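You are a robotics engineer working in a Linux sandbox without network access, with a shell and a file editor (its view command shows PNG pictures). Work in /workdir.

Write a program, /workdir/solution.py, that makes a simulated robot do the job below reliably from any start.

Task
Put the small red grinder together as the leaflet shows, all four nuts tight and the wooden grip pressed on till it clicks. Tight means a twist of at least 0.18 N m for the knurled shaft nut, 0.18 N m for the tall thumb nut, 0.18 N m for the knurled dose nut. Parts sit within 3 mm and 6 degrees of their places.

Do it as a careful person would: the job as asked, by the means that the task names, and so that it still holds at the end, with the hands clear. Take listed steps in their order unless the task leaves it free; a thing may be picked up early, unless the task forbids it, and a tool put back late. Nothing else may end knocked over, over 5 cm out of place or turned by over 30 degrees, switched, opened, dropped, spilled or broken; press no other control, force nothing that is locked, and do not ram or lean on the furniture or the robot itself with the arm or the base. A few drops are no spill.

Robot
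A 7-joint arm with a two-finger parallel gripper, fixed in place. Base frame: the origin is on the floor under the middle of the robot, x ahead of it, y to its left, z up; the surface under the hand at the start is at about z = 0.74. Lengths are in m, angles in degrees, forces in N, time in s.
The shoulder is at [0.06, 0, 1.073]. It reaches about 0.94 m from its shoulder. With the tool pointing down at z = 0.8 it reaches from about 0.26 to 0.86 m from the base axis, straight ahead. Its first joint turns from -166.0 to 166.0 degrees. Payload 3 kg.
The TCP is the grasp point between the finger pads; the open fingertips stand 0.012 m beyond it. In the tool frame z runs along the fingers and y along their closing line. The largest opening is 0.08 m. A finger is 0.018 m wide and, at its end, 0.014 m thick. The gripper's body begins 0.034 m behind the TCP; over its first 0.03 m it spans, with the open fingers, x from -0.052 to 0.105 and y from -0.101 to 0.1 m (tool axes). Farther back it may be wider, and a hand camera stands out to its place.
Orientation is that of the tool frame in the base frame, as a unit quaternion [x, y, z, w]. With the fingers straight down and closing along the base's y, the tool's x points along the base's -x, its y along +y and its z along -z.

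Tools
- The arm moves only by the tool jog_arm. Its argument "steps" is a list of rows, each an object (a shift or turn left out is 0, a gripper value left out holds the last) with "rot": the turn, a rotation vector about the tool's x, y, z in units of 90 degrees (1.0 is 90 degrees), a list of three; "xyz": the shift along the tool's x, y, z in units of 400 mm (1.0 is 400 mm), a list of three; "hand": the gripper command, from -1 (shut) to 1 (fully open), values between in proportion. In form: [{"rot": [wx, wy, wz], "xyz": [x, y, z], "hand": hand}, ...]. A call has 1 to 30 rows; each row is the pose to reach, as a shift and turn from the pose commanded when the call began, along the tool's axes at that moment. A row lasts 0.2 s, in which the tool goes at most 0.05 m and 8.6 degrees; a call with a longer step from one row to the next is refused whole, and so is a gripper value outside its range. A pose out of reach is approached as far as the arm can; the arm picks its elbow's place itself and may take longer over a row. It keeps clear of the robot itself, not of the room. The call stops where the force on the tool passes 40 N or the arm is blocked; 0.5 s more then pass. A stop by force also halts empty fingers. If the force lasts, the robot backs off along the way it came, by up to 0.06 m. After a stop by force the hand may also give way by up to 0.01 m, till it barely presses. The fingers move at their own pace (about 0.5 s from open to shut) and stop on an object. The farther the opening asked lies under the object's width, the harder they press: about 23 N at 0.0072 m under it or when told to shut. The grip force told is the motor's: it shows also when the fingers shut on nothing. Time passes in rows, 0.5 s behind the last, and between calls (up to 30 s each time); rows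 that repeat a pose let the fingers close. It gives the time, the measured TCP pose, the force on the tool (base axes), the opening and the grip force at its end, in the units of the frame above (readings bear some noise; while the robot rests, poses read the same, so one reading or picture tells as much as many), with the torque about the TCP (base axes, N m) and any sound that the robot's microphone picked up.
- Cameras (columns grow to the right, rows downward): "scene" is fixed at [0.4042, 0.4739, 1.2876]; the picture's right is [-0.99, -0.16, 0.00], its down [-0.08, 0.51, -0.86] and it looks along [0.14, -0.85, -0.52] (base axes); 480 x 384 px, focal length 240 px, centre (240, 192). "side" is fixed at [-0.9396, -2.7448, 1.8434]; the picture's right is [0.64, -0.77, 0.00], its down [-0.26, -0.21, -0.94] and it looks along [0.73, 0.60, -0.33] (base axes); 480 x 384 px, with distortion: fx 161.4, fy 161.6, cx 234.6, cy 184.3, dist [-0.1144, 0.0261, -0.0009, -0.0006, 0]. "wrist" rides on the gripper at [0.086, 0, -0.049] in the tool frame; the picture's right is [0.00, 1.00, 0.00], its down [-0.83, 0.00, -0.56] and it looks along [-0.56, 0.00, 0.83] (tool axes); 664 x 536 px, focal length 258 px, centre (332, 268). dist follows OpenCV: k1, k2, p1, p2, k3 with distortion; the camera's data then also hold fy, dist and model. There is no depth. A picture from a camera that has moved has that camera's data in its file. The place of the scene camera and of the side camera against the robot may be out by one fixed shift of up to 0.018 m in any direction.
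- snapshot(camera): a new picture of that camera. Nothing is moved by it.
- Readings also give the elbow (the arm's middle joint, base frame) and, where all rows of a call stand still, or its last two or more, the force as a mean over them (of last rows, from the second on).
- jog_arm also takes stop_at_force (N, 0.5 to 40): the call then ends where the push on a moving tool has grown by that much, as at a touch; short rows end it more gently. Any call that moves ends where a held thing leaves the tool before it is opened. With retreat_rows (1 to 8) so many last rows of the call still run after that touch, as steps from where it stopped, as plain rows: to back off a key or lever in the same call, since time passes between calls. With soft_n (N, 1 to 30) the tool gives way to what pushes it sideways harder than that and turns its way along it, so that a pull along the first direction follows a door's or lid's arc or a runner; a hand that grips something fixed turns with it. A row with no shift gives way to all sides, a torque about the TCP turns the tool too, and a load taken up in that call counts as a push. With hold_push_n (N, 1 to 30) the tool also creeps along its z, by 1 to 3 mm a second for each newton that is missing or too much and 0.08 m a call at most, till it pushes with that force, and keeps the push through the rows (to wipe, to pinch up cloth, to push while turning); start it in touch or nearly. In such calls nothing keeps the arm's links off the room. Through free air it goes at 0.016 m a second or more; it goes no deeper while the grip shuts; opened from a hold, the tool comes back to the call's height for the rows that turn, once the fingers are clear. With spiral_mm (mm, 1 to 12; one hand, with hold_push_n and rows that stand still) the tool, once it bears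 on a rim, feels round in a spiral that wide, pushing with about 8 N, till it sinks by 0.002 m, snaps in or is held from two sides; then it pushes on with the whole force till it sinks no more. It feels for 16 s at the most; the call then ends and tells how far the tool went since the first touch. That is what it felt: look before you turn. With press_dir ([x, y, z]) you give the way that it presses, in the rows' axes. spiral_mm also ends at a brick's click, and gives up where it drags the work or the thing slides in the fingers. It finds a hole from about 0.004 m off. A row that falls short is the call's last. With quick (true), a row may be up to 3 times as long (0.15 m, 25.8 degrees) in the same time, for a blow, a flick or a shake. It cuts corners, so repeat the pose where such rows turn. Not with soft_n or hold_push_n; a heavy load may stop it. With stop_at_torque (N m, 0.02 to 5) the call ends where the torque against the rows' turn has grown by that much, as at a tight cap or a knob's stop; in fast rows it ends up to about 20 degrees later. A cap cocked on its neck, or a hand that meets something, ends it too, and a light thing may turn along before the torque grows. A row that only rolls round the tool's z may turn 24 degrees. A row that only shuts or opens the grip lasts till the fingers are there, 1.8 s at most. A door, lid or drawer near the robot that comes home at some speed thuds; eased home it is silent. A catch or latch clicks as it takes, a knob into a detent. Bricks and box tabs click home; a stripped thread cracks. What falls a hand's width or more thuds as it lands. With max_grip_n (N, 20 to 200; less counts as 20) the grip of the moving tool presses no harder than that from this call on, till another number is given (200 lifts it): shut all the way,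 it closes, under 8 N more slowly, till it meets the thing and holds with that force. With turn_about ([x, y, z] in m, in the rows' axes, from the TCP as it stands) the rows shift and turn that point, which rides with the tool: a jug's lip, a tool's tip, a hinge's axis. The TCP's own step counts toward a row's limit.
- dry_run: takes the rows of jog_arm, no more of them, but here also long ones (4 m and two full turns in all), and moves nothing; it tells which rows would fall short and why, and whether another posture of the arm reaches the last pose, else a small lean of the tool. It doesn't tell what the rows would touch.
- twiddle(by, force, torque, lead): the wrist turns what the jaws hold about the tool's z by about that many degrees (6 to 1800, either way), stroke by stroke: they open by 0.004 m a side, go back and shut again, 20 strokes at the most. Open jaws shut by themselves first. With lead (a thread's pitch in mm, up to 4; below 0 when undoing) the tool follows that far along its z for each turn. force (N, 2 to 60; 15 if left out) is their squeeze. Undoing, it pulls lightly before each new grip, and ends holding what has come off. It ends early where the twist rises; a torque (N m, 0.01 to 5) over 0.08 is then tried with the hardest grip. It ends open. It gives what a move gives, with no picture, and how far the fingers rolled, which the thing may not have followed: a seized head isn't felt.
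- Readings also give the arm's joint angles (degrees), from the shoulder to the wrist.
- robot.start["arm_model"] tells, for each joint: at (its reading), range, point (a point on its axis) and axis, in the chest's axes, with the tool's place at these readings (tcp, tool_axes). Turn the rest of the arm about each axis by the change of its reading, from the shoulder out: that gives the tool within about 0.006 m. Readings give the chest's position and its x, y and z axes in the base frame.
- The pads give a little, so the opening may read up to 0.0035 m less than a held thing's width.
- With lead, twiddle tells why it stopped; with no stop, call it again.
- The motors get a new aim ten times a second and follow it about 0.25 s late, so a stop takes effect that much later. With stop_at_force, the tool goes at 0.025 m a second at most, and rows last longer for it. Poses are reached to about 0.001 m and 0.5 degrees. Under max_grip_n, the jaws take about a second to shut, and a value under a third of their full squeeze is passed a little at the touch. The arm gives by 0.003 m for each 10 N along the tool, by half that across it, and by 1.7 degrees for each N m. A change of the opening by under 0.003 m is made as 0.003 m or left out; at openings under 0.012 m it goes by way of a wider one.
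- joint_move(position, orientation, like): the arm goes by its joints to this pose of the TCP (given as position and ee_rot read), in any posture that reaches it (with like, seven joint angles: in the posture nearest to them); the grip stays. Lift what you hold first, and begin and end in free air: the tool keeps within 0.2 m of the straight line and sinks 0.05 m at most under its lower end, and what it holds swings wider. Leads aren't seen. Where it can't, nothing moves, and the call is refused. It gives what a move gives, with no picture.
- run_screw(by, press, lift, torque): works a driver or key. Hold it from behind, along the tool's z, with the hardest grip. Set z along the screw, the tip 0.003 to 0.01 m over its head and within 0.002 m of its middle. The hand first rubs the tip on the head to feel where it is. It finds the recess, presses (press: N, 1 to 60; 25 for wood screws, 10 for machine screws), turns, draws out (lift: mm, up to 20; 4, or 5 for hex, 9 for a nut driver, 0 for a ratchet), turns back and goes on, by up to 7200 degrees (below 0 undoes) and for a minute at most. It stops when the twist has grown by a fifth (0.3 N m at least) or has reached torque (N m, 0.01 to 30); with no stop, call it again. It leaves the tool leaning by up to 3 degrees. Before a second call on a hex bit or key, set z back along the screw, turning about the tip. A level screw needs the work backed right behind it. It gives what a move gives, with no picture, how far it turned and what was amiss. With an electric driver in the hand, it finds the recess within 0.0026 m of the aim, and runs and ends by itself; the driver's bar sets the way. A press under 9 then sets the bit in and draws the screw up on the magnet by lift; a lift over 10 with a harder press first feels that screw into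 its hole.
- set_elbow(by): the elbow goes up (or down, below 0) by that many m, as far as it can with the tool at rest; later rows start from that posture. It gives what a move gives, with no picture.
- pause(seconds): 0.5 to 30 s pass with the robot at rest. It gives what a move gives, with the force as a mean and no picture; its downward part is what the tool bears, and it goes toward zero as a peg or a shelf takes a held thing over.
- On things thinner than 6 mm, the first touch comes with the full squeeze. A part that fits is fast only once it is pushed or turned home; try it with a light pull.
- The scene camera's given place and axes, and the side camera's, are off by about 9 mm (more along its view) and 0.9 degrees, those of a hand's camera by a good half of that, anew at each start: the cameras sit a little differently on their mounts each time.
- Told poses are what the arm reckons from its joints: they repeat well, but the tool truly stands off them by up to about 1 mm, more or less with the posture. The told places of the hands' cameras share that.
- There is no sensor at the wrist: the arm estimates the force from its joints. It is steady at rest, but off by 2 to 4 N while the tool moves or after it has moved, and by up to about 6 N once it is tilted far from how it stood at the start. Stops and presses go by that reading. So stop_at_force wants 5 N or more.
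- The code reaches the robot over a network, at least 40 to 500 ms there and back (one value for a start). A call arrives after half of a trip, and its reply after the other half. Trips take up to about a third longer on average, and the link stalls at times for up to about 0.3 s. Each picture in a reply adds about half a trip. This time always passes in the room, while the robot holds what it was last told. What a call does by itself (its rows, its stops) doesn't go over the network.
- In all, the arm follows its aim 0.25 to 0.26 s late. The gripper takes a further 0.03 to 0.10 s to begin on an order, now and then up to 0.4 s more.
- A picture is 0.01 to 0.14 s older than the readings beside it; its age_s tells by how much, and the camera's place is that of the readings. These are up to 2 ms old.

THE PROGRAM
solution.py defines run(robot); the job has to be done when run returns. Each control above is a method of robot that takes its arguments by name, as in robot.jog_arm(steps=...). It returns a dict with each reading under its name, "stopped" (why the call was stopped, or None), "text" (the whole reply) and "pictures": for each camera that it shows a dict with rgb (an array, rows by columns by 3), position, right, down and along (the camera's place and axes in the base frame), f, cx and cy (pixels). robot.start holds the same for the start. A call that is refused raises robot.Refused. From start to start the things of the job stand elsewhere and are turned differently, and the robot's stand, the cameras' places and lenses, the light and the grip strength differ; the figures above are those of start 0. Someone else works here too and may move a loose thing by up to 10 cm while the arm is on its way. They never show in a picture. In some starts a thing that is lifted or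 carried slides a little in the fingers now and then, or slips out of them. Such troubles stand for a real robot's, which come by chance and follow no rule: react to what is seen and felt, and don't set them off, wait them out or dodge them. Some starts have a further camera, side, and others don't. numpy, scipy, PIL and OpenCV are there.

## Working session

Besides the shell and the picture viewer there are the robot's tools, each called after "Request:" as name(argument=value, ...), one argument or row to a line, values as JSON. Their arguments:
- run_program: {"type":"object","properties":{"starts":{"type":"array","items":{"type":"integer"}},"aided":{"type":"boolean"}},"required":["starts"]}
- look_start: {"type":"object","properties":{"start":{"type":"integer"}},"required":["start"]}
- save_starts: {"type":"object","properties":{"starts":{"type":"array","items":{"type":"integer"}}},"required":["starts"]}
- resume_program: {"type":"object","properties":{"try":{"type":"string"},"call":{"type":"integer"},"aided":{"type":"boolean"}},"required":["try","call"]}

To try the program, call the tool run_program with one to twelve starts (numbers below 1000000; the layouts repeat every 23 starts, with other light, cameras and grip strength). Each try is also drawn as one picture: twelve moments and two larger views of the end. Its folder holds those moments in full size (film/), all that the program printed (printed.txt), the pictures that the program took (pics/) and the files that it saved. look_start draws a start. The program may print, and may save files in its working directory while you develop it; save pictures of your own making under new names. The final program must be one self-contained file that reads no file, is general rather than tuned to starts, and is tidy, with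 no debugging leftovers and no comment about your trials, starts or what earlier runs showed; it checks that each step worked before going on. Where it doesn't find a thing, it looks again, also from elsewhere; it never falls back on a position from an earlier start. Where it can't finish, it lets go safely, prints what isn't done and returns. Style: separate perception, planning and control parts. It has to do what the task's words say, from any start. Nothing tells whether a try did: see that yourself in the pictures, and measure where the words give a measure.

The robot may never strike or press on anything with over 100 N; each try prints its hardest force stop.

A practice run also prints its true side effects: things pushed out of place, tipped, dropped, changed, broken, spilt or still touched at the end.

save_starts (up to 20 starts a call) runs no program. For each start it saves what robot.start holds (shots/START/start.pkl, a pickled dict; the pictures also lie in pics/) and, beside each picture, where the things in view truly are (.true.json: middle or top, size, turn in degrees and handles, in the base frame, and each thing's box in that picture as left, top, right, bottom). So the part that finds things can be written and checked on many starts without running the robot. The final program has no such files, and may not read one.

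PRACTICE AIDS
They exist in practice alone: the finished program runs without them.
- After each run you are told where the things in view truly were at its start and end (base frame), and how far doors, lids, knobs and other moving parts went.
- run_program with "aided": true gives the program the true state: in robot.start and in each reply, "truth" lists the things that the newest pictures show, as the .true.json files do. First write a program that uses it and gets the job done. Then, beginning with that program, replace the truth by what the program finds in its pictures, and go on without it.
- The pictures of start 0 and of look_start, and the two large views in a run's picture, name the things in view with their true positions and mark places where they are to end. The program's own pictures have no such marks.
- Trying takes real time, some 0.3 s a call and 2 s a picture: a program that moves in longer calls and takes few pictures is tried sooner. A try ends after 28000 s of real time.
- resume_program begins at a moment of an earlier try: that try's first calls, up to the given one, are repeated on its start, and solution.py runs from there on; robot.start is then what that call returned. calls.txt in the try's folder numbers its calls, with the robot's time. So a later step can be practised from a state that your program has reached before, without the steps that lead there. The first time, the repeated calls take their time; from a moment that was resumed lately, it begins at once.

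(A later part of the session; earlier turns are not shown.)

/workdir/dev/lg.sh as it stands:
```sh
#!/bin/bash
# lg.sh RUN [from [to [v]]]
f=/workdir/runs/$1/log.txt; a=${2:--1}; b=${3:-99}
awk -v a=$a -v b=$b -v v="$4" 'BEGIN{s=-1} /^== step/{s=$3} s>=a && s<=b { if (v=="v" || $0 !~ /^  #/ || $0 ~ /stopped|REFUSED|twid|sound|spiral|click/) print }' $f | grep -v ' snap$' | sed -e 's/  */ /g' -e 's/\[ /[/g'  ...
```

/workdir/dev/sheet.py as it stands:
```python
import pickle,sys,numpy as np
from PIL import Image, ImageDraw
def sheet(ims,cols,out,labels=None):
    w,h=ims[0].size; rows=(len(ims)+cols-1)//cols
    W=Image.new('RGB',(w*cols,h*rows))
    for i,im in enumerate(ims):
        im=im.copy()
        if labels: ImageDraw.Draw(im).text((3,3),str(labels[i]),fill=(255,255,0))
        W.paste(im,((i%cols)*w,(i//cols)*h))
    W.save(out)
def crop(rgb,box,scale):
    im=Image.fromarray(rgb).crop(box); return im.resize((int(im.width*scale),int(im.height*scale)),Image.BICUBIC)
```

```bash
cd /workdir && sed -n 296,415p src/f_plan.py
```

```text
        """The arm's postures for the tool's poses, and their costs. The elbow swings aside if the forearm needs room."""
        joints, slack = self.chain.solve(tools)
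        crowding = self.others.crowding(self.chain.links(joints))
        costs, tight = self.chain.strain(joints, slack) + crowding, np.flatnonzero((crowding > 5) & (slack > 0))
        for seeds in joints[tight] + np.radians([[[0, 0, swing, 0, -swing, 0, 0]] for swing in (55, -55)]) if len(tight) else ():
            swung, slack = self.chain.solve(tools[tight], seeds)
            cost = 1 + self.chain.strain(swung, slack) + self.others.crowding(self.chain.links(swung))
            better = cost < costs[tight]
            joints[tight[better]], costs[tight[better]] = swung[better], cost[better]
        return joints, costs

    def assess(self, chosen, width):
        tools, near = self.tools[chosen], self.others.about(self.thing.middle)
        hand, shut = placed(tools, HAND_POINTS), placed(tools, finger_points(width))
        costs, openings, backed = np.full(len(tools), np.inf), np.zeros(len(tools)), np.zeros(len(tools), bool)
        back = -60 * MM * tools[:, :3, 2]
        for slanting in (False, True):
            rest = np.flatnonzero((costs > 2) & (tools[:, 2, 2] > -0.98) if slanting else costs > 0)
            way = (back[rest],) if slanting else ()
            extra = slanting + near.crowding(hand[:, rest], HAND_MARGINS, way)
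            extra[~self.passes(hand[:, rest], HAND_MARGINS[0][0], way)] = np.inf
            for play, cost in PLAYS:
                opening = float(np.clip(width + 2 * play * MM, 13 * MM, 80 * MM))
                live = extra + cost < costs[rest]
                index, live_way = rest[live], tuple(corner[live] for corner in way)
                fingers = placed(tools[index], finger_points(opening))
                total = extra[live] + cost + near.crowding(fingers, FINGER_MARGINS, live_way)
                better = (total < costs[index]) & self.passes(fingers, 1, live_way) & (self.others.heights(fingers) > MM)
                costs[index[better]], openings[index[better]], backed[index[better]] = total[better], opening, slanting
        lift = np.full(len(tools), -1)
        for number, (way, cost) in enumerate(self.lifts):
            rest = np.flatnonzero(np.isfinite(costs) & (lift < 0))
            extra = 0.5 * near.crowding(shut[:, rest], FINGER_MARGINS, way) + cost
            good = np.isfinite(extra) & near.clears(hand[:, rest], HAND_MARGINS[0][0], way)
            costs[rest[good]] += extra[good]
            lift[rest[good]] = number
        costs[lift < 0] = np.inf
        joints, live = np.zeros((len(tools), 7)), lift >= 0
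        if live.any():
            joints[live], strain = self.postures(tools[live])
            costs[live] += self.costs[chosen][live] + strain
            hovers = tools.copy()
            hovers[:, :3, 3] += back * backed[:, None]
            hovers[:, 2, 3] = np.maximum(hovers[:, 2, 3], self.thing.high[2] + 37 * MM)
            costs[np.flatnonzero(live)[self.chain.solve(hovers[live], joints[live])[1] < 0]] = np.inf
            for corner in (self.held_way or ())[-2:]:
                costs[live] += self.chain.strain(*self.chain.solve(frame(corner) @ tools[live], joints[live])) / 2
        return [Access(costs[index], self.thing, grasp, joints[index], width, openings[index],
                       (back[index],) if backed[index] else (), self.lifts[lift[index]][0] if live[index] else ())
                for index, grasp in enumerate(self.grasps.poses[chosen])]


class Transfer(NamedTuple):
    cost: float
    pick: Access
    place: Access


def pair(picks, places, limit=np.inf):
    """The cheapest way to take a thing from one of the picks to one of the places without letting go."""
    costs, best = picks[0].grasps.costs, None
    for pick, place in itertools.product(picks, places) if picks[0].lifts else ():
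        bounds = costs + pick.costs.min(axis=1) + place.costs.min(axis=1)
        order = np.argsort(bounds)
        for rows in np.array_split(order, 1 + pick.costs.size // 150):
            rows = rows[bounds[rows] < limit]
            if not len(rows):
                break
            rows = [row for row, first in zip(rows, pick.best(rows))
                    if first and costs[row] + first.cost + place.costs[row].min() < limit]
            for row, first, last in zip(rows, pick.best(rows), place.best(rows)):
                if last and costs[row] + first.cost + last.cost < limit:
                    best = Transfer(costs[row] + first.cost + last.cost, first, last)
                    limit = best.cost
    return best


def raised(tool, height):
    """The tool's pose lifted, if need be, till the fingertips are at that height."""
    return shifted(tool, max(0.0, height - apply(tool, finger_points(30 * MM))[:, 2].min()) * Z)


def gaze(target, distance, azimuth, lean):
    """A camera that looks at the target, leaning from straight down toward the azimuth."""
    rotation = turn(Z * azimuth) @ turn(-Y * lean) @ np.array([Y, X, -Z])
    return frame(target - distance * rotation[:, 2], rotation)


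class Planner:
    """Chooses grasps, places to look from and ways between them."""

    def __init__(self, chain):
        self.chain = chain
        self.shunned = []
        self.barred = []

    def seats(self, others, step, body, grasps):
        """The sites at which a step's part may be let go: on its seat or, where that is too tight, just above."""
        return [Site(self.chain, others, Thing(step.kind, shifted(step.landing(body), drop * Z)), grasps,
                     tuple(body[:3, :3] @ corner for corner in way), drop / (2.5 * MM))
                for drop in step.drops for way in step.ways]

    def spare_spot(self, others, thing):
        """The spot on the table that is farthest from other things and still in easy reach, unless it is of no use."""
        relief, body = Room(others.things + [thing]).whole, next(other for other in others.things if other.kind is BODY)
        spots = apply(body.pose, np.mgrid[-140:200:4, -520:521:4, 0:1].reshape(3, -1).T * MM)
        free, lofty = (cv2.distanceTransform(np.uint8(relief.layers[0] < top), cv2.DIST_L2, 5).ravel()[relief.cells(spots.T)]
                       * relief.cell for top in (0, TABLE + 40 * MM))
        reach = np.linalg.norm((spots - self.chain.shoulder)[:, :2], axis=1)
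        footprint = np.linalg.norm((thing.points() - thing.middle)[:, :2], axis=1).max()
        merits = (np.minimum(free, thing.shape.span + max(0.06, 2 * thing.shape.high[2])) + 0.4 * np.minimum(lofty, 0.15)
                  + 20 * np.minimum(free, footprint + 20 * MM) - 30 * (reach - 0.55) ** 4
                  - 0.02 * np.linalg.norm(spots - thing.middle, axis=1))
        for kind, spot in self.barred:
            merits -= 0.1 * (kind is thing.kind) * (np.linalg.norm(spots - spot, axis=1) < 0.12)
        return spots[merits.argmax()]

    def spare_places(self, others, thing, grasps):
        """Sites on a spare spot, with the thing turned every way in which it can rest."""
        spot = self.spare_spot(others, thing)
```

```bash
cd /workdir && grep -h "passed its limit" runs/0[12][0-9]_*/log.txt -l; grep "passed its limit" runs/0[12][0-9]_*/log.txt | sed -e 's/  */ /g' -e 's/(the readings.*//' | cut -c1-220; echo; grep -h "twid" runs/02[2589]_*/log.txt | sed -e 's/.* o\([0-9.]*\) g.*/\1/' | sort -n | awk '{a[int($1/2)*2]++} END{for(k in a) print k, a[k]}' | sort -n
```

```text
runs/010_start11/log.txt
runs/014_start0/log.txt
runs/014_start1/log.txt
runs/018_start101/log.txt
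runs/029_start150/log.txt
runs/029_start151/log.txt
runs/010_start11/log.txt: #487 jog_[9, 28] t1373 [110.9 89.2 140.4] l0 F[-1. -0.5 4.1] o0.0 g0 q[ 12 8 29 143 -8 31 108] heard: snap stopped in row 9: the force on the tool passed its limit at 40 N 
runs/014_start0/log.txt: #371 jog_[3, 8, 4] t850 [ -2.5 -1.1 206.6] l4 F[ 3.1 1. -1.4] o53.8 g23 q[-15 9 -17 128 9 41 -22] the tool went since the first touch: [0.0016, -0.0011, -0.0028] stopped in row 3: the force on th
runs/014_start1/log.txt: #493 jog_[1] h0 t1447 [-153.9 -64.8 21.1] l1 F[-1.5 1.2 0.8] o20.0 g24 q[ 55 76 -11 42 12 64 26] stopped in row 1: the force on the tool passed its limit at 40 N 
runs/018_start101/log.txt: #392 jog_[3, 8, 4] t1106 [ -4.3 -58.1 212.2] l76 F[-5.8 0.7 2.2] o23.5 g45 q[ 26 68 38 46 -36 150 -179] the tool went since the first touch: [0.0, 0.0005, -0.0006] stopped in row 3: the force o
runs/029_start150/log.txt: #128 jog_[1] h0 t285 [ 91.4 -148. 15. ] l0 F[ 0.3 1.5 -0.7] o34.9 g6 q[ 32 30 -10 134 16 17 58] stopped in row 1: the force on the tool passed its limit at 41 N 
runs/029_start150/log.txt: #466 jog_[7, 6] t1446 [112.9 -0.1 139.4] l20 F[ 0.7 2. -0.2] o20.0 g34 q[ -19 4 17 152 -55 12 -100] stopped in row 7: the force on the tool passed its limit at 40 N 
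runs/029_start151/log.txt: #605 twid[1800, 20, 0.3, np.float64(1.25)] t1900 [120.6 -2.2 166.8] l1 F[-2.5 -2.6 0.9] o59.7 g0 q[ 33 -4 28 151 2 33 -58] stopped: the force on the tool passed its limit at 64 N 

36 141
38 160
40 53
42 122
44 66
46 1
58 1
```

```bash
cd /workdir && W=200 dev/lg.sh 029_start150 2 2 v | head -28;  W=200 dev/lg.sh 029_start150 10 10 v | head -60
```

```text
== step 2 shaft nut (call 112) 302MB
 #113 [9] t258 [81.5 -103. 219.1] l1 F[-0.7 0.6 -1.4] o63.1 g0 q[26 1 -12 136 1 43 -86]
 #114 [2] t260 [81.3 -103. 159.] l1 F[-1.2 -0.1 -1.2] o63.1 g0 q[26 8 -11 137 4 35 -89]
 #117 [21] t267 [133.9 -162.7 179.4] l1 F[-1.6 -1.2 -1.2] o63.1 g0 q[33 1 -10 143 -1 36 44]
 #118 [1] t268 [133.1 -161.7 159.1] l1 F[-1.6 0.2 -0.1] o63.1 g0 q[33 4 -10 144 1 32 42]
 plan 0s shaft nut direct 0.2 [c0.2 lean0 w30 o43 t0 at[91.5 -148. 7.5] q[20 30 0 134 0 16 70]] -> [c0.0 lean0 w30 o43 t0 at[0. 0. 176.] q[2 14 0 123 0 42 -48]]
 #121 [1] h43 t272 [133.3 -161.6 159.3] l1 F[-1.7 0.1 -0.3] o43.3 g0 q[33 4 -10 144 0 32 42]
 #122 [5] t274 [91.3 -148.5 131.3] l0 F[-0.9 1.9 0.1] o43.3 g0 q[37 13 -17 137 7 32 65]
 #123 [16, 8] t278 [91.4 -147.9 50.7] l0 F[-2.4 1.5 0.7] o43.3 g0 q[33 24 -12 136 14 21 59]
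 confirm shaft nut True s1.14 n3 d[0.1 0.2 0.2] r[0. -0. 0.] TRUTH off[-0.4 -0.3 -0.2] tilt0 yaw-113
 #126 [1] t281 [92.3 -148.1 43.4] l0 F[-0.9 0.1 0.6] o43.3 g0 q[33 26 -12 135 14 20 59]
 #127 [10, 6.0] t284 [91.7 -148. 14.7] l0 F[-1.1 1. -0.6] o43.3 g0 q[32 30 -10 134 16 17 58]
 #128 [1] h0 t285 [91.4 -148. 15.] l0 F[0.3 1.5 -0.7] o34.9 g6 q[32 30 -10 134 16 17 58] stopped in row 1: the force on the tool passed its limit at 41 N (the readings are from after the stop); the co
 SETBACK the fingers did not close well on the shaft nut
 #129 [1] h43 t287 [91.5 -147.9 14.5] l0 F[0. 2.2 -1.1] o42.7 g0 q[32 30 -10 134 16 17 58]
 #130 [10, 12] t290 [91.7 -147.5 51.8] l0 F[-1.4 2.7 -1.6] o42.7 g0 q[34 24 -12 136 13 21 60]
 #131 [7] t292 [127.2 -176.4 159.3] l1 F[-0.3 0.6 -1.2] o42.7 g0 q[40 5 -15 142 1 33 64]
 #134 [23] t300 [80.6 -102.7 178.7] l1 F[-1.1 0.9 -1.7] o42.7 g0 q[25 6 -11 137 3 38 -88]
 #135 [1] t301 [80.6 -103.2 158.6] l1 F[0. 0.8 -0.5] o42.7 g0 q[25 8 -10 137 4 35 -89]
 plan 1s shaft nut direct 0.5 [c0.3 lean15 w30 o43 t0 at[91.6 -147.9 7.3] q[33 30 -12 132 -26 21 -62]] -> [c0.3 lean15 w30 o43 t0 at[0. 0. 176.] q[7 18 -2 116 -14 56 -46]]
 #138 [1] h43 t306 [80.8 -102.8 158.8] l1 F[-0.4 1. 0.1] o42.7 g0 q[25 8 -10 137 4 35 -89]
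 #139 [3] t307 [91.2 -149.7 133.5] l15 F[-2.6 1.5 0.] o42.7 g0 q[38 13 -15 136 -22 34 -69]
 #140 [17, 8] t311 [91.6 -149.3 53.] l15 F[-0.1 2.1 0.] o42.7 g0 q[37 25 -15 134 -23 24 -66]
 confirm shaft nut True s1.17 n3 d[0. 0.2 -0.2] r[0.4 -0.2 0.] TRUTH off[0.9 -0.3 -0.4] tilt0 yaw-117
 #143 [1] t314 [92. -148.2 45.2] l14 F[-1.3 2.2 0.1] o42.7 g0 q[36 26 -14 134 -22 22 -66]
 #144 [10, 6.0] t317 [91.7 -148.6 16.6] l14 F[-1.4 2.3 1.] o42.7 g0 q[36 30 -14 133 -23 19 -65]
 #145 [1] h0 t319 [91.7 -148.5 16.5] l14 F[-1.3 2.3 1.] o29.3 g34 q[36 30 -14 133 -23 19 -65]
 grip shaft nut s0.72 n373 o29.3 d[-0.1 -0.1 -0.1] r[-0. 0.1 -0.] TRUTH off[-0.1 -0.1 -0.5] tilt0 yaw-117
== step 10 sweeper (call 474) 332MB
 #475 [16] t1468 [85.4 478.1 133.9] l0 F[-1.5 1.7 0.4] o35.0 g0 q[-48 34 4 101 -3 45 -2]
 #478 [18] t1474 [63.5 529.4 135.7] l0 F[-1. 0.4 0.2] o35.0 g0 q[-65 45 24 85 -21 55 -114]
 plan 1s sweeper direct 2.4 [c0.3 lean15 w22 o35 t0 at[60.6 498.2 6.5] q[-38 55 -4 80 -12 54 -49]] -> [c1.0 lean15 w22 o35 t0 at[112. 0. 140.] q[2 1 -1 152 -32 19 -109]]
 #481 [1] h35 t1480 [63.6 529.6 136.2] l0 F[-0.8 -0.1 -0.5] o35.0 g0 q[-65 45 24 85 -21 55 -114]
 #482 [13] t1483 [61. 498.2 151.6] l15 F[-1. -0.1 0.1] o35.0 g0 q[-48 42 9 82 -21 65 -47]
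 #483 [20, 8] t1488 [59.1 497.5 51.3] l15 F[-2.5 -0.1 2.2] o35.0 g0 q[-46 52 7 81 -23 57 -45]
 confirm sweeper True s0.82 n3 d[0.3 0. -0.4] r[0. -0.3 -0.1] TRUTH off[-0.1 -0.2 -0.6] tilt0 yaw-123
 #486 [1] t1491 [60.8 497.1 43.5] l15 F[-2.2 1. 1.2] o35.0 g0 q[-47 52 8 81 -22 57 -44]
 #487 [9, 6.0] t1494 [60. 497.7 18.4] l15 F[-2.1 1.1 1.6] o35.0 g0 q[-46 55 7 80 -22 55 -44]
 #488 [1] h0 t1495 [59.9 497.7 18.7] l15 F[-2. 1.1 1.6] o20.9 g34 q[-46 55 7 80 -22 55 -44]
 grip sweeper s0.70 n392 o20.9 d[-0.2 -0.2 -0.2] r[0.5 0. -2.] TRUTH off[0. 0.1 -0.7] tilt0 yaw-121
 #491 [7, 12] t1500 [60.4 497.5 44.] l15 F[-1.3 1.4 -1.] o20.9 g34 q[-46 52 7 81 -22 57 -44]
 #492 [22] t1505 [114.4 -0. 209.] l15 F[-0.7 1. 0.9] o20.7 g34 q[-33 -11 38 152 -10 26 -124]
 #493 [1] t1506 [112.9 -1. 187.3] l15 F[-2. 0.9 -0.7] o20.7 g34 q[-36 -6 40 152 -17 23 -119]
 track s0.72 SLID d[-1. 0.1 0.3] r[-1.3 0.7 3.] TRUTH off[0.7 -0.2 -0.9] tilt1 yaw-364
 #496 [1] t1510 [111.9 0.3 179.2] l15 F[-0.6 0.7 1.2] o20.7 g34 q[-36 -5 40 153 -18 21 -121]
 #497 [15, 6] t1514 [111.5 0.7 153.3] l14 F[-0.7 0.4 1.8] o20.7 g34 q[-38 1 39 152 -30 19 -112] stopped in row 15 (force)
 #498 [1] h35 t1515 [111.5 0.7 153.3] l14 F[-0.1 1.5 1.] o34.7 g0 q[-38 1 39 152 -30 19 -112]
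 #499 [7, 12] t1518 [112. 0.3 179.9] l14 F[-1.1 0.9 -1.4] o34.7 g0 q[-36 -5 39 152 -17 21 -122]
 #500 [9] t1521 [83.6 8.2 232.4] l12 F[-1.5 0.4 -1.2] o34.7 g0 q[-28 3 29 129 3 60 -162]
 #503 [18] t1528 [118.8 7.6 235.6] l1 F[-0.4 -1.3 -1.3] o34.7 g0 q[-32 -11 34 145 10 45 -46]
 inspect sweeper s0.68 d[0.5 -0.1 0.3] r[-0. 0.3 7.8] TRUTH off[-0.2 0.1 -0.3] tilt0 yaw-352
 #506 [15] t1535 [130. -25. 232.1] l13 F[-1.2 0.1 0.2] o34.7 g0 q[-48 -22 59 150 11 38 61]
 #507 set_[0.02] t1537 [129.9 -24.8 232.] l13 F[-2.6 0.8 -0.1] o34.7 g0 q[-30 -15 39 150 -4 38 72]
 inspect sweeper s0.69 d[0.6 -0.3 -0.] r[0.2 0.1 8.] TRUTH off[-0.3 0.3 0.] tilt0 yaw-352
 SETBACK the sweeper does not sit right
 #510 [4] t1544 [138.7 -20.1 269.8] l1 F[-0.6 1.6 -0.5] o34.7 g0 q[-21 -18 26 146 10 50 38]
 #513 [15] t1550 [126.8 28.3 269.2] l0 F[-1.6 0.3 0.2] o34.7 g0 q[-9 -14 8 144 3 50 -64]
 inspect sweeper s0.72 d[-0.1 0.1 -0.2] r[0.6 0.1 -0.5] TRUTH off[-0.2 0.3 0.2] tilt0 yaw-352
 plan 1s sweeper direct 3.6 [c1.5 lean15 w22 o35 t1 at[112.5 -0.3 139.8] q[3 1 1 152 31 19 -73]] -> [c1.0 lean15 w22 o35 t0 at[112. 0. 140.] q[3 1 1 152 31 17 -65]]
 #516 [1] h35 t1557 [126.9 28.3 269.2] l0 F[-1.7 0.1 -0.5] o34.7 g0 q[-9 -14 8 144 3 50 -64]
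 #517 [3] t1558 [113.2 0.5 205.1] l15 F[-1.5 0.4 0.5] o34.7 g0 q[-4 -8 6 152 24 27 -66]
 #518 [1] t1560 [113.3 0.5 185.2] l15 F[-1.2 0.5 0.9] o34.7 g0 q[-4 -5 6 152 26 24 -68]
 inspect sweeper s0.76 d[0.5 0.6 0.8] r[-0.3 0.6 -0.5] TRUTH off[-0.7 -0.3 -0.6] tilt0 yaw-352
 inspect sweeper s0.75 d[-0.2 -0.4 -0.4] r[-0.3 0.1 0.5] TRUTH off[-0.5 0. -0.2] tilt0 yaw-352
 confirm sweeper True s0.82 n3 d[0.2 0.4 -0.4] r[0.3 -0.1 0.5] TRUTH off[-0.5 0. -0.2] tilt0 yaw-352
 #521 [1] t1566 [113.8 0.5 177.2] l15 F[-0.7 -1. 0.7] o34.7 g0 q[-3 -4 6 152 29 22 -72]
 #522 [9, 6.0] t1568 [113.2 0.8 152.8] l15 F[-0.9 0.1 0.5] o34.7 g0 q[-3 1 6 152 33 18 -75]
 #523 [1] h0 t1570 [113.2 1. 152.9] l16 F[-1.3 0.7 0.6] o20.9 g34 q[-3 1 6 152 34 19 -75]
 grip sweeper s0.61 n395 o20.9 d[-0.3 0. -0.4] r[1.4 0.1 5.] TRUTH off[-0.1 -0.1 -0.7] tilt0 yaw-357
 #526 [7, 12] t1574 [114. 0.7 177.4] l16 F[-2.5 0. -1.4] o20.9 g34 q[-3 -4 6 152 29 23 -72]
 #527 [6, 12] t1576 [113.7 1.1 207.8] l16 F[-1.4 -0.8 -1.] o20.9 g34 q[-4 -8 6 152 26 28 -68]
 #528 [4] t1578 [112.5 0.7 207.5] l15 F[-2.2 -1.5 -1.] o20.9 g34 q[-4 -8 6 152 24 27 -64]
 #529 [1] t1579 [112.5 0.8 187.5] l15 F[-0.9 -1.2 -0.5] o20.9 g34 q[-4 -5 6 152 27 24 -66]
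 track s0.87 TRUTH off[-0.4 -0. -0.4] tilt1 yaw-360
 #532 [4] t1583 [112.8 0.8 206.8] l15 F[-0.2 -1.4 -2.7] o20.9 g34 q[-4 -8 6 151 24 28 -64]
 #533 [1] t1584 [113.2 0.2 186.4] l15 F[-0.7 -2.5 0.1] o20.9 g34 q[-4 -5 6 152 27 24 -67]
 track s0.89 TRUTH off[-0.2 -0.3 -0.7] tilt1 yaw-360
 #536 [1] t1588 [113. 1.7 179.8] l15 F[1. -1.5 0.] o20.9 g34 q[-3 -4 6 152 29 23 -68]
 #537 [15, 6] t1592 [112.4 1.4 153.] l15 F[-0.2 1.4 2.] o20.9 g33 q[-3 1 6 152 32 19 -71]
 #538 [1] h35 t1593 [112.6 1.2 152.] l15 F[0.7 0.3 -0.1] o34.9 g0 q[-2 1 6 152 32 19 -71]
 #539 [7, 12] t1596 [112.9 1. 179.6] l15 F[-0.9 -0.2 -1.5] o34.9 g0 q[-3 -4 6 152 28 23 -67]
 #540 [7] t1598 [118.6 7.9 235.3] l1 F[-0.7 0.8 -1.] o34.9 g0 q[-9 -10 10 145 3 44 -41]
 #543 [18] t1605 [83.3 7.8 231.4] l13 F[-1.9 1.1 0.9] o34.9 g0 q[-4 3 5 129 4 60 -163]
 inspect sweeper s0.73 d[-0.3 0.2 0.1] r[-0.1 -1.1 0.] TRUTH off[-0.3 -0.3 -0.1] tilt0 yaw-360
```

```bash
cd /workdir && W=230 dev/lg.sh 029_start149 15 15 v | head -70; ls runs/029_start149 runs/029_start149/film
```

```text
== step 15 hopper (call 894) 332MB
 #895 [10] t2329 [50.6 -298.3 208.7] l1 F[0.9 -0.7 0.3] o28.8 g0 q[60 26 22 104 -12 53 -93]
 #898 [18] t2335 [155.2 -321. 209.2] l1 F[1.9 0.6 1.3] o28.8 g0 q[76 13 11 120 -3 46 29]
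 plan 0s hopper direct 0.0 [c0.0 lean0 w3 o16 t0 at[100.1 -343.4 49.3] q[82 39 0 99 0 42 -48]] -> [c0.0 lean0 w3 o16 t0 at[-0. -0. 233.] q[48 16 0 106 0 58 -47]]
 #901 [1] h16 t2338 [155.2 -321. 209.1] l0 F[2.6 0.7 1.7] o16.8 g0 q[76 14 11 120 -3 46 29]
 #902 [11] t2341 [47.5 -338.3 135.4] l0 F[1. 0.2 1.6] o16.8 g0 q[67 36 16 99 -12 47 -41]
 confirm hopper True s0.90 n3 d[0.4 0. 0.2] r[0. -0.1 0.] TRUTH off[1.2 -0.6 -0.2] tilt0 yaw200
 #905 [1] t2343 [47. -338.6 127.1] l0 F[-0.5 1.1 1.] o16.8 g0 q[68 36 16 99 -13 46 -40]
 #906 [12, 6.0] t2346 [46.4 -338.6 91.6] l0 F[0.8 1. 2.3] o16.8 g0 q[68 40 15 99 -14 43 -39]
 #907 [1] h0 t2347 [46.5 -338.8 92.] l1 F[-0.1 1.1 3.4] o3.4 g30 q[68 40 15 99 -15 43 -39]
 grip hopper s0.62 n303 o3.4 d[-0.3 -0.6 0.] r[-0. 0.2 -0.] TRUTH off[0.8 -0.4 0.] tilt0 yaw200
 #910 [7, 12] t2350 [46.6 -338.7 117.4] l1 F[0.8 0.9 -0.8] o3.4 g30 q[68 37 16 99 -14 45 -40]
 #911 [17] t2353 [-14.5 -197.5 190.7] l1 F[0.9 1.1 0.9] o0.0 g24 q[58 27 12 103 -8 51 -43] stopped in row 9: the held thing left the tool; the commanded pose is now the measured one
 SETBACK the hopper has slipped
 #914 [11] t2358 [74.1 -63.7 314.2] l1 F[-0.3 1.7 1.6] o0.0 g23 q[48 -3 11 124 0 59 -61]
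 #917 [18] t2364 [-116.3 -261.9 315.3] l1 F[0.4 0.8 1.7] o0.0 g23 q[59 50 22 48 -17 84 -164]
 #920 [30] t2372 [113.7 -340.7 320.] l1 F[1.6 0.2 1.1] o0.0 g24 q[84 13 2 104 -1 64 52]
 #921 [5] t2374 [150. -328.8 315.5] l1 F[0.7 0.8 0.4] o0.0 g24 q[86 7 1 112 0 60 87]
 #924 [9] t2378 [207.7 -50.3 314.7] l1 F[1.6 1.6 2.] o0.0 g23 q[78 -27 -16 147 -7 59 48]
 #927 [15] t2383 [122.4 122.6 315.4] l1 F[-0.4 0.6 0.6] o0.0 g24 q[89 -20 -49 135 -18 60 -68]
 #928 set_[0.01] t2384 [122.3 123. 314.9] l1 F[1. 1.5 0.4] o0.0 g23 q[77 -16 -37 135 -12 58 -73]
 #931 [18] t2390 [-29.1 -35. 315.2] l1 F[1.4 -0.2 0.9] o0.0 g24 q[83 15 -32 104 8 63 -192]
 #934 [30] t2399 [109. -102.7 315.3] l3 F[0.4 0.9 0.7] o0.0 g24 q[97 -8 -33 129 -2 58 31]
 #935 [8] t2401 [148.5 -113.3 314.9] l1 F[1.1 0.5 2.] o0.0 g23 q[93 -14 -25 135 -6 57 92]
 #938 [18] t2407 [163. 104.6 314.6] l1 F[-0.6 1.1 0.4] o0.0 g24 q[97 -34 -53 141 -30 65 -37]
 #939 set_[0.04] t2408 [162.8 104.4 314.7] l1 F[-0.1 1.5 0.9] o0.0 g23 q[69 -23 -28 142 -13 60 -50]
 search 0.5 0s found [] missing ['hopper']
 suspects hopper 18s ['[-24 -264 42]t60', '[-81 -266 50]t80']
 #942 [18] t2432 [-101.5 -259.2 218.2] l1 F[1.1 0.9 1.] o0.0 g24 q[74 45 -6 68 4 67 -152]
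 #945 [18] t2439 [16. -200.4 219.7] l0 F[1.5 1.4 -0.2] o0.0 g23 q[96 23 -29 108 14 53 -39]
 #948 [18] t2445 [9.4 -331.4 219.1] l1 F[2. 0.3 0.5] o0.0 g24 q[112 40 -42 89 30 62 83]
 #949 set_[0.02] t2446 [9.7 -331.1 219.2] l1 F[0.6 1.1 -0.2] o0.0 g23 q[99 34 -24 90 16 59 90]
 match s0.88 (array([-24.1, -264.2, 41.8]), 't60', 'TRUTH off[0.8 -0.6 0.2] tilt60 yaw157')
 search 0.3 0s found [] missing []
 #952 [30] t2458 [-76.6 -247.5 197.5] l1 F[-0.2 1.2 0.9] o0.0 g24 q[63 40 10 79 -9 61 -112]
 #953 [2] t2458 [-81.7 -241.1 196.4] l1 F[0.7 0. 0.7] o0.0 g24 q[60 41 13 79 -10 61 -125]
 #956 [15] t2464 [27.2 -185.8 180.2] l12 F[0.9 2.5 1.7] o0.0 g23 q[66 18 2 122 11 31 -40]
 plan 1s None
 SETBACK the hand cannot get at the hopper
 #959 [8] t2469 [65.3 -136.1 314.6] l0 F[0. 2.8 0.7] o0.0 g24 q[64 2 2 118 0 60 -34]
 #962 [15] t2474 [89.7 -378. 314.9] l1 F[0.3 0.3 1.2] o0.0 g23 q[87 20 0 93 1 66 86]
 #965 [26] t2482 [-137.3 -157.5 315.6] l1 F[0.6 0.5 0.8] o0.0 g24 q[51 43 18 59 -13 80 -113]
 search 0.5 0s found [] missing ['hopper']
 match s0.83 (array([-25.1, -263.9, 41.3]), 't60', 'TRUTH off[1.8 -0.9 0.7] tilt60 yaw157')
 match s0.82 (array([-25.1, -264. , 41.3]), 't60', 'TRUTH off[1.8 -0.9 0.7] tilt60 yaw157')
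 match s0.18 (array([-25.1, -230.6, 50.7]), 't61', 'TRUTH off[1.8 -34.2 -8.7] tilt60 yaw157')
 suspects hopper 20s ['[-25 -264 41]t60', '[-25 -231 51]t61']
 #968 [6] t2505 [-102.2 -259.6 218.4] l1 F[0.2 0.3 1.9] o0.0 g24 q[54 48 25 68 -20 68 -141]
 #971 [15] t2511 [-9. -189.8 218.8] l1 F[1.6 1.5 0.] o0.0 g23 q[59 24 11 103 -6 54 -48]
 #974 [20] t2517 [8.7 -331.5 217.9] l1 F[1.3 0.4 0.3] o0.0 g23 q[86 32 -8 90 6 58 96]
 match s0.87 (array([-24.2, -263.8, 41.5]), 't60', 'TRUTH off[0.9 -1. 0.5] tilt60 yaw157')
 search 0.3 0s found [] missing []
 #977 [30] t2529 [-73.7 -273.7 200.6] l1 F[-0.7 0.4 1.7] o0.0 g23 q[56 44 23 76 -18 63 -105]
 #978 [5] t2531 [-87.2 -260.9 197.] l1 F[0. -0.3 0.3] o0.0 g24 q[51 47 29 74 -23 65 -138]
 #981 [18] t2537 [8. -212.4 197.] l1 F[1.2 1.8 1.3] o0.0 g23 q[61 24 11 106 -6 51 -26]
 plan 1s None
 SETBACK the hand cannot get at the hopper
 #984 [9] t2542 [65.2 -135.9 317.2] l0 F[0.5 1.2 0.4] o0.0 g23 q[55 2 12 118 0 60 -34]
 #985 [1] t2543 [65.6 -136.2 315.] l1 F[0.1 -1.3 2.4] o0.0 g23 q[55 2 12 118 -1 60 -34]
 #988 [15] t2548 [90.1 -378.3 313.3] l1 F[1.9 -0.6 1.5] o0.0 g23 q[78 21 10 93 -3 66 89]
 #991 [26] t2555 [-136.9 -156.7 315.8] l1 F[0.2 0.3 1.] o0.0 g23 q[45 44 29 59 -21 80 -109]
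 search 0.5 0s found [] missing ['hopper']
 match s0.79 (array([-24.5, -263.8, 41.4]), 't60', 'TRUTH off[1.2 -1.1 0.6] tilt60 yaw157')
 match s0.79 (array([-24.5, -263.7, 41.4]), 't60', 'TRUTH off[1.2 -1.1 0.6] tilt60 yaw157')
 suspects hopper 17s ['[-25 -264 41]t60']
 #994 [6] t2577 [-102.1 -259.1 218.1] l1 F[1.3 -0.1 1.7] o0.0 g23 q[49 50 34 67 -28 71 -137]
 #995 set_[0.02] t2578 [-101.7 -259.7 218.4] l1 F[1.1 0.3 1.9] o0.0 g24 q[60 46 16 68 -13 68 -144]
 #998 [18] t2584 [16.2 -199.9 218.3] l0 F[1.2 0.4 0.1] o0.0 g24 q[71 20 -1 108 1 52 -30]
 #1001 [18] t2590 [9.8 -332.2 218.2] l1 F[2.1 1.3 1.5] o0.0 g23 q[92 33 -15 90 10 58 94]
 match s0.87 (array([-24.3, -264.3, 41.7]), 't60', 'TRUTH off[1. -0.5 0.3] tilt60 yaw157')
runs/029_start149:
calls.txt
film
film.png
log.txt
pics
printed.txt
solution.py
trace.pkl

runs/029_start149/film:
00_0s.png
01_48s.png
02_129s.png
03_207s.png
04_325s.png
05_570s.png
06_834s.png
07_1129s.png
08_1390s.png
09_1774s.png
10_2245s.png
11_2660s.png
```

```bash
cd /workdir && cat src/b_kit.py
```

```text
# The grinder's frame has its origin on the table under the burr shaft, x toward the doser and y
# toward the lever. A part's frame has its origin in the middle of its foot, z up as it is fitted.

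TABLE = 0.74
PITCH = 1.25 * MM
PAD_MIDDLE = 3.4 * MM
TOP_LOW, TOP_HIGH = np.array([-260, -605]) * MM, np.array([284, 605]) * MM

# Colours against the table's: the middle and the width of log green, log red/green and log blue/green.
TINTS = {
    "black": ((-1.5, 0.04, 0.02), (0.7, 0.15, 0.15)), "steel": ((0, 0, 0.01), (1.6, 0.11, 0.13)),
    "brass": ((-0.3, 0.24, -0.78), (1.2, 0.18, 0.32)), "blue": ((-0.6, -0.35, 0.4), (1.2, 0.3, 0.3)),
    "red": ((-0.8, 1.05, -0.03), (1.2, 0.55, 0.25)), "wood": ((-0.1, 0.25, -0.34), (0.9, 0.14, 0.17)),
    "amber": ((-0.28, 0.34, -0.46), (0.8, 0.16, 0.2)), "pale blue": ((-0.1, -0.14, 0.07), (0.7, 0.09, 0.11))}
ANY_TEXTURE, PLAIN, TOOTHED = ((0, 1), (1, 1)), ((0.5, 0.75), (1.15, 0.5)), ((0.45, 0.65), (0.4, 1.4))


def lugs(inner, outer):
    """The two brackets by which a fixture is screwed to the table."""
    return [solid for side in (1, -1) for solid in (
        Block((-11.5, 11.5), (side * inner, side * outer), (0, 2.6)),
        Round(2.6, 6, 4, at=(0, side * (outer - 10)), rims="b"))]


def knob(foot, top, radius):
    return Round(foot, top - 3, radius, rims="b"), Round(top - 3, top, (radius, radius - 1.5), rims="t")


def finger_blocks(inner, outer):
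    """The room that the fingers sweep between two openings."""
    return [Block((-width, width), (side * (inner / 2 / MM + near), side * (outer / 2 / MM + far)), span)
            for side in (1, -1) for width, near, far, span in
            ((9, 0, 14, (-6, 12)), (10.5, 7, 21, (-19, -4)), (11, 13, 27, (-34, -16)))]


HAND = Shape(Block((-22, 22), (-102, 102), (-34, -60)), Block((-31, 31), (-103, 103), (-55, -105)),
             Block((-52, -22), (-19, 19), (-34, -80)),
             Block((24, 52), (-24, 24), (-121, -95), pitch=-34.5), Block((31, 92), (-24, 24), (-66, -100)),
             Round(-170, -105, 46), Block((-30, 30), (-92, 0), (-105, -152)))


class Hold:
    """A stretch of a thing that the fingers can pinch, in mm.

    The pads' middle goes to one of the heights, the lowest by choice, and the fingers stay above the floor.
    It may stop short of the axis by one of the backs. Places lie off the axis, on a wall; turns is the
    number of ways round the axis that are tried.
    """

    def __init__(self, width, span, heights, floor=-99, backs=(0,), places=((0, 0),), turns=36, cost=0.0):
        self.width = width * MM
        self.span = np.array(span) * MM
        self.heights = np.array(heights) * MM
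        self.floor = floor * MM
        self.backs = np.array(backs) * MM
        self.places = np.array(places) * MM
        self.turns = turns
        self.cost = cost


def wall(radius):
    return (0, radius), (0, -radius)


class Kind:
    """A kind of thing on the table.

    It has a drawing, a colour, and looks the same so many times in a turn (folds; 0 if it is round). textures weigh
    a match by how busy its top or its underside looks. A thing that rolls may lie or stand on its head from the start.
    The spare holds serve only to turn it over when it has fallen.
    """

    def __init__(self, name, tint, folds, *solids, holds=(), spare_holds=(), rolls=False, reversible=False,
                 textures=(ANY_TEXTURE, ANY_TEXTURE)):
        self.name = name
        self.tint = tint
        self.folds = folds
        self.shape = Shape(*solids)
        self.holds = holds
        self.spare_holds = spare_holds
        self.rolls = rolls
        self.reversible = reversible
        self.textures = textures

    def centre(self):
        """Its centre of mass."""
        cells = np.mgrid[tuple(map(slice, self.shape.low, self.shape.high, [41j] * 3))].reshape(3, -1).T
        return cells[self.shape.distance(cells) < 0].mean(axis=0)

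    def grounded(self, rotation):
        """The pose, so turned, in which it touches a level top at height 0 with its middle over the origin."""
        middle = rotation @ (self.shape.middle * Z)
        return frame((-middle[0], -middle[1], -(self.shape.skin(2 * MM) @ rotation[2]).min()), rotation)

    def resting(self, degrees):
        return self.grounded(turn(Y * degrees * DEG))

    def tips_to(self, rotations):
        """For a full circle of rotations, the tilt at which it comes to rest when it is let go at each."""
        heights = -((self.shape.skin(2 * MM) - self.centre) @ rotations[:, 2].T).min(axis=0)
        here = every = np.arange(len(rotations))
        for _ in every:
            around = (here[:, None] + [0, -1, 1]) % len(every)
            here = around[every, heights[around].argmin(axis=1)]
        return tilt(rotations[here])

    def settled(self, pose):
        """The pose in which it comes to rest on the table when it is let go at the given one."""
        spot = np.r_[apply(pose, self.shape.middle)[:2], TABLE]
        if pose[2, 2] > 0.9:
            return frame(spot, turn(Z * heading(pose[:3, 0]))) @ self.resting(0)
        return frame(spot, turn(Z * heading(pose[:3, 2]))) @ self.resting(90)


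class Thing:
    """A thing on the table, as last seen."""

    def __init__(self, kind, pose, loose=False):
        self.kind = kind
        self.loose = loose
        self.move(pose)

    def move(self, pose):
        self.pose = pose
        corners = apply(pose, np.vstack([solid.hull() for solid in self.shape.solids]))
        self.low, self.high = corners.min(axis=0), corners.max(axis=0)

    @property
    def shape(self):
        return self.kind.shape

    @property
    def middle(self):
        return apply(self.pose, self.shape.middle)

    @property
    def lying(self):
        return abs(self.pose[2, 2]) < 0.7

    def versions(self):
        """A copy of the thing, and if its ends are alike, one taken the other way up."""
        flipped = self.pose @ frame(self.shape.high[2] * Z, turn(X * np.pi))
        return [Thing(self.kind, pose) for pose in [self.pose] + [flipped] * self.kind.reversible]

    def points(self):
        return apply(self.pose, self.shape.skin(self.shape.span / 2))


BODY = Kind(
    "grinder body", "red", 1,
    Block((-73.7, 198), (-73.7, 73.7), (0, 16)),
    Round(16, 133, 66, rims="b"), Round(133, 145, 66.8),
    Round(145, 160, 4.7, rims="b"), Round(160, 174, 3.9, rims="t"),
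    *(Round(145, 189, 3.8, at=(0, side * 54)) for side in (1, -1)),
    Block((62.2, 70.2), (-14.3, 14.3), (100, 176.4)), Block((31.5, 62.2), (-10.7, 10.7), (145, 162.5)),
    Round(86, 100, 48, at=(112, 0), rims="b"), Round(100, 108, 48, bore=45.3, at=(112, 0), rims="t"),
    Round(100, 157, 4, at=(112, 0)),
    Block((103.4, 120.6), (40, 100), (85, 90)), Round(90, 102, 2.8, at=(112, 90)),
    *(Block((72, 184), (side * 51.2, side * 60.2), (16, 24), edges="x") for side in (1, -1)),
    *(Block((184, 196), (side * 52, side * 60.2), (16, 24), edges="") for side in (1, -1)),
    Block((72, 79), (-60, 60), (16, 24), edges=""),
    *(Block((58, 135), (side * 29, side * 35), (47, 53), edges="") for side in (1, -1)),
    *lugs(74, 97))
EASEL = Kind("easel", "steel", 1,
             Block((-190, 0), (-209, 209), (0, 3)), Block((-3, 0), (-209, 209), (0, 305), pitch=-30),
             *(Block((-174, -171), (side * 122, side * 127), (-55, 163), pitch=17, edges="") for side in (1, -1)))
NEXT_TABLE = Kind("things on the next table", "wood", 1, Block((-300, 300), (-790, -680), (0, 100)))
RACK = Kind("rack", "wood", 2, Block((-19.5, 19.5), (-105, 105), (0, 10.3)), *lugs(105, 127),
            *(Round(10.3, 20, 3, at=(0, 55 * place), rims="") for place in (-1.5, -0.5, 0.5, 1.5)))
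STAND = Kind("ring stand", "wood", 2, Round(0, 16, 36, bore=22), *lugs(35, 56))
CARRIER = Kind("burr carrier", "steel", 3, Round(0, 8, 25.5), Round(8, 15, 12, bore=4.8),
               *(Block((25, 28.5), (-2, 2), (7, 8), yaw=120 * lug) for lug in range(3)),
               holds=[Hold(24, (8, 15), [17], floor=8), Hold(51, (0, 8), [9], floor=0, cost=0.5)],
               textures=(PLAIN, PLAIN))
RING = Kind("burr ring", "steel", 0, Round(0, 9, 25, bore=12.8),
            holds=[Hold(50, (0, 9), [9, 12.5, 14], floor=0)], textures=(TOOTHED, PLAIN))
SHAFT_NUT = Kind("shaft nut", "brass", 0, Round(0, 14, 15, bore=4.1), reversible=True,
                 holds=[Hold(30, (0, 14), [10, 16], floor=0)])
SPRING = Kind("spring", "blue", 0, Round(1.2, 20.8, 6.5, bore=4.8), Block((5, 6), (-0.5, 0.5), (0, 22), edges=""),
              rolls=True, reversible=True, holds=[Hold(14, (0, 22), [12, 17, 22], backs=(0, 4, 6, 8))])
HOUSING = Kind("burr housing", "brass", 1, Round(0, 34, 35.9), Round(34, 50, 27, bore=22.7),
               *(Block((-10, 10), (side * 34, side * 64), (21.5, 25.8)) for side in (1, -1)),
               *(Round(25.8, 25.85, 4.4, at=(0, side * 54), rims="t") for side in (1, -1)),
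               holds=[Hold(54, (34, 50), [44, 50], floor=34)], spare_holds=[Hold(72, (0, 20), [5], turns=12, cost=1)])
THUMB_NUT = Kind("thumb nut", "black", 0, Round(0, 24, 8), Round(24, 38, 13), rolls=True,
                 holds=[Hold(26, (24, 38), [31, 36], backs=(0, 3)), Hold(16, (0, 24), [5, 10], backs=(0, 4), cost=1.5)])
STAR = Kind("doser star", "steel", 6, Round(0, 20, 11, bore=4.4),
            *(Block((10, 37), (-1.5, 1.5), (0, 12), yaw=30 + 60 * vane) for vane in range(6)),
            holds=[Hold(22, (12, 20), [21.5], floor=12)],
            spare_holds=[Hold(3, (0, 12), [2], places=((30, 0), (34, 0), (-30, 0), (-34, 0)), turns=12)])
PLATE = Kind("dose plate", "brass", 0, Round(0, 3, 29), Round(3, 14, 11, bore=4.4),
             holds=[Hold(22, (3, 14), [13, 17], floor=3)], spare_holds=[Hold(58, (0, 3), [5])])
SWEEPER = Kind("sweeper", "steel", 2, Round(0, 12, 11, bore=4.4),
               *(Block((-2, 2), (side * 10, side * 34), (0, 7)) for side in (1, -1)),
               holds=[Hold(22, (0, 12), [10, 15], floor=0)], spare_holds=[Hold(68, (0, 7), [7], turns=4, cost=1)])
DOSE_NUT = Kind("dose nut", "red", 0, Round(0, 18, 14, bore=4.1), reversible=True,
                holds=[Hold(28, (0, 18), [12, 19], floor=0)])
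GLASS = Kind("doser glass", "pale blue", 1, Round(0, 78, 43, bore=40, gap=28),
             *(Block((40, 43), (-1, 1), (0, 78), yaw=side * 28) for side in (1, -1)),
             reversible=True, holds=[Hold(4, (0, 78), [68, 73], places=wall(41))])
GRIP = Kind("wooden grip", "wood", 0, Round(0, 13, 9.1, rims="b"), Round(13, 27.5, (9.1, 12.2), rims=""),
            Round(27.5, 33.7, (12.2, 11), rims="t"), Round(33.7, 36, (11, 4), rims=""), rolls=True,
            holds=[Hold(24, (22, 33), [27, 31], backs=(0, 3)), Hold(18, (0, 14), [1, 5], backs=(0, 4), cost=1.5)])
SMALL_LID = Kind("small lid", "steel", 0, Round(0, 6, 39, rims="b"), Round(6, 9, 44), *knob(9, 30, 8),
                 holds=[Hold(16, (9, 28), [20, 26, 30], floor=9)])
HOPPER = Kind("hopper", "amber", 0, Round(0, 10, 19, bore=14, rims="b"), Round(10, 20, 22, bore=14, rims=""),
              Round(20, 61, (22, 55), bore=(18, 52.5), rims=""), Round(61, 98, 55, bore=52.5, rims="t"),
              holds=[Hold(3.3, (61, 98), [88, 93], places=wall(53.4))])
GUARD = Kind("finger guard", "black", 0, Round(0, 37, 20, rims=""), Round(37, 40, 30), *knob(40, 75, 7),
             holds=[Hold(14, (40, 73), [64, 71], floor=40)], spare_holds=[Hold(60, (37, 40), [42], cost=1)])
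LARGE_LID = Kind("large lid", "black", 0, Round(0, 6, 51, rims="b"), Round(6, 9, 56), *knob(9, 30, 8),
                 holds=[Hold(16, (9, 28), [20, 26, 30], floor=9)])
TRAY = Kind("grounds tray", "black", 2, Block((-56, 56), (-48, 48), (0, 2.5), edges=""),
            *(Block((-54, 54), (side * inner, side * 49.7), (2.5, 15.6), edges=edges)
              for side in (1, -1) for inner, edges in ((47.5, ""), (49.6, "x"))),
            *(Block((side * inner, side * 57.7), (-46, 46), (2.5, 15.6), edges=edges)
              for side in (1, -1) for inner, edges in ((55.5, ""), (57.6, "y"))),
            holds=[Hold(2.5, (2, 16), [12.5], floor=4.5, turns=2, cost=0.02 * (40 - abs(along)),
                        places=((along, 48.7), (along, -48.7))) for along in (-40, -25, 0, 25, 40)])


# All that is to be found besides the body and the easels, the easiest first.
INVENTORY = (TRAY, LARGE_LID, HOPPER, GLASS, SMALL_LID, HOUSING, RACK, STAND, GUARD, PLATE, CARRIER, RING, STAR,
             SWEEPER, SHAFT_NUT, DOSE_NUT, THUMB_NUT, THUMB_NUT, GRIP, SPRING, SPRING)


class Step:
    """One part of the leaflet, in mm in the grinder's frame.

    The part meets its shaft or socket `entry` above its seat. It comes straight down or by one of the ways (corners,
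    counted from the end), and is left `proud` or `short` of its seat; finish names what takes it the rest of the way.
    It may be let go one of the drops too high. A keyed part has to face the right way; the others spin freely.
    """

    def __init__(self, kind, seat, entry, proud=0, short=0, finish=None, yaw=0, keyed=False, drops=(0, 4, 8), ways=((),)):
        self.kind = kind
        self.seat = frame(np.array(seat) * MM, turn(Z * yaw * DEG))
        self.entry = entry * MM
        self.offset = np.array([short, 0, proud]) * MM
        self.finish = finish
        self.keyed = keyed
        self.drops = np.array(drops) * MM
        self.ways = [np.array(way) * MM for way in ways]

    def landing(self, body):
        return body @ shifted(self.seat, self.offset)

    def takes(self, pose, wanted, finished, aligned):
        """Whether a pose is near enough to the wanted one. Till it is finished, a part may stand off more."""
        off, shape = inverse(wanted) @ pose, self.kind.shape
        shift = (apply(off, shape.middle) - shape.middle) / (np.array([4, 4, 2.8]) * MM + 0.4 * self.offset * (not finished))
        if self.finish == "push":  # rails guide it and the push feels its end, so it is mainly amiss if it rides high
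            shift *= [0.5, 0.7, 1 if shift[2] > 0 else 0.5]
        swing, most = turn_vector(off), (5 if finished else 9) * DEG
        return (np.linalg.norm(shift) < 1 and np.hypot(*swing[:2]) < min(most, 3 * MM / shape.high[1])
                and abs(swing[2]) * bool(self.kind.folds) * aligned < most)


STEPS = (
    Step(CARRIER, (0, 0, 145), 29),
    Step(RING, (0, 0, 153), 21),
    Step(SHAFT_NUT, (0, 0, 162), 12, proud=7, finish="screw", drops=(0,)),
    *(Step(SPRING, (0, side * 54, 145), 44, drops=(0, 6, 12, 18)) for side in (1, -1)),
    Step(HOUSING, (0, 0, 147), 27, keyed=True),
    *(Step(THUMB_NUT, (0, side * 54, 173), 16, proud=7, finish="screw", drops=(0,)) for side in (1, -1)),
    Step(STAR, (112, 0, 100), 57),
    Step(PLATE, (112, 0, 120), 37),
    Step(SWEEPER, (112, 0, 134), 23),
    Step(DOSE_NUT, (112, 0, 146), 11, proud=7, finish="screw", drops=(0,)),
    Step(GLASS, (112, 0, 100), 77, yaw=180, keyed=True),
    Step(GRIP, (112, 90, 90), 12, proud=4, finish="press", drops=(0,)),
    Step(SMALL_LID, (112, 0, 172), 6),
    Step(HOPPER, (0, 0, 184), 13),
    Step(GUARD, (0, 0, 198), 85, drops=(0, 4, 8, 14)),
    Step(LARGE_LID, (0, 0, 276), 6),
    Step(TRAY, (137, 0, 16), 17, short=39, finish="push", keyed=True, drops=(0,),
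         ways=[((0, 0, 1.5), (28, side * 3.5, 1.5), (28, -side * 2.5, 1.5), (28, -side * 2.5, 17), (28, side * 104, 17))
               for side in (1, -1)]))


# The parts with lugs, vanes or blades that turn freely on their shafts.
SPINNERS = (CARRIER, STAR, SWEEPER)
# The parts that stay in sight and that later work might disturb.
OUTERMOST = (GRIP, SMALL_LID, LARGE_LID)
```

```bash
cd /workdir && cat dev/lib.py; ls runs/029_start149/pics | tail -12
```

```text
import sys,glob,pickle,time,json,os
sys.path[:0]=['dev']
_src=''.join(open(f).read() for f in sorted(glob.glob('src/*.py')))
if open('dev/_all.py').read()!=_src: open(f'/tmp/_all{os.getpid()}','w').write(_src); os.system(f'cp /tmp/_all{os.getpid()} dev/_t{os.getpid()}; mv dev/_t{os.getpid()} dev/_all.py')
from _all import *
from sheet import *
np.set_printoptions(precision=3,suppress=True,linewidth=160)
def tool_of(r): return frame(r['position'],Rotation.from_quat(r['ee_rot']).as_matrix())
def draw(view,items,scale=2,box=None):
    box=box or (0,0,664,536); im=np.array(crop(view.rgb,box,scale))
    for sh,T,*lab in items:
        _,px,_=visible_outline(view,sh,T)
        for u,v in (px-box[:2]+.5)*scale-.5: cv2.circle(im,(int(round(u)),int(round(v))),1 if scale>1.9 else 0,(0,255,0),-1)
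        if lab and len(px): cv2.putText(im,str(lab[0]),tuple(((px.min(0)-box[:2])*scale).astype(int)),0,0.45,(255,255,0),1)
    return Image.fromarray(im)
def load(k,run='007'):
    d=pickle.load(open(f'runs/{run}_start{k}/shots.pkl','rb')); m=Mount(); vs=[]
    for p in d['shots']:
        v=View(p,tool_of(p['read']),p['read']['opening'],m); v.tag=p['tag']; v.truth=p.get('truth'); v.read=p['read']; vs.append(v)
    m.error=d['error']; return d,vs
class Run:
    def __init__(s,run):
        s.run=run; s.t=pickle.load(open(f'runs/{run}/trace.pkl','rb')); s.states=s.t['states']
        st=s.states[min(k for k in s.states if k!='end')] if len(s.states)>1 else s.states['end']
        s.mount=Mount(); s.mount.samples,s.mount.told,s.mount.error=st['mount']; s.body=st['things'][0][1]
        R=s.t['replies']; s.snaps=[i for i,r in enumerate(R) if r[1]=='snapshot']; s.files=sorted(glob.glob(f'runs/{run}/pics/*_wrist.png'),key=lambda f:int(os.path.basename(f).split('_')[0]))[-len(s.snaps):]
        s.numbers=[R[i][0] for i in s.snaps]
    def view(s,n):
        k=s.numbers.index(n); R=s.t['replies']; i=s.snaps[k]; p=dict(R[i][3]['pictures']['wrist']); p['rgb']=np.array(Image.open(s.files[k]).convert('RGB'))
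        rd=R[i-1][3]; v=View(p,tool_of(rd),rd['opening'],s.mount); v.truth=R[i][3].get('truth'); v.read=rd; return v
    def bench(s,step):
        S=s.states[step]; K={k.name:k for k in globals().values() if isinstance(k,Kind)}
        b=Bench(S['things'][0][1]); b.things+=[Thing(K[n],p,l) for n,p,l in S['things'][1:]]; b.fitted={s:b.things[i] for s,i in zip(STEPS,S['fitted'])}; b.missing=[K[n] for n in S['missing']]
        return b
    def chain(s): return Chain(s.t['first'])
def around(v,p,half=45):
    u=v.project(np.array([p]))[0].astype(int); return (u[0]-half,u[1]-half,u[0]+half,u[1]+half)
979_wrist.json
979_wrist.png
983_wrist.json
983_wrist.png
987_wrist.json
987_wrist.png
990_wrist.json
990_wrist.png
994_wrist.json
994_wrist.png
997_wrist.json
997_wrist.png
```

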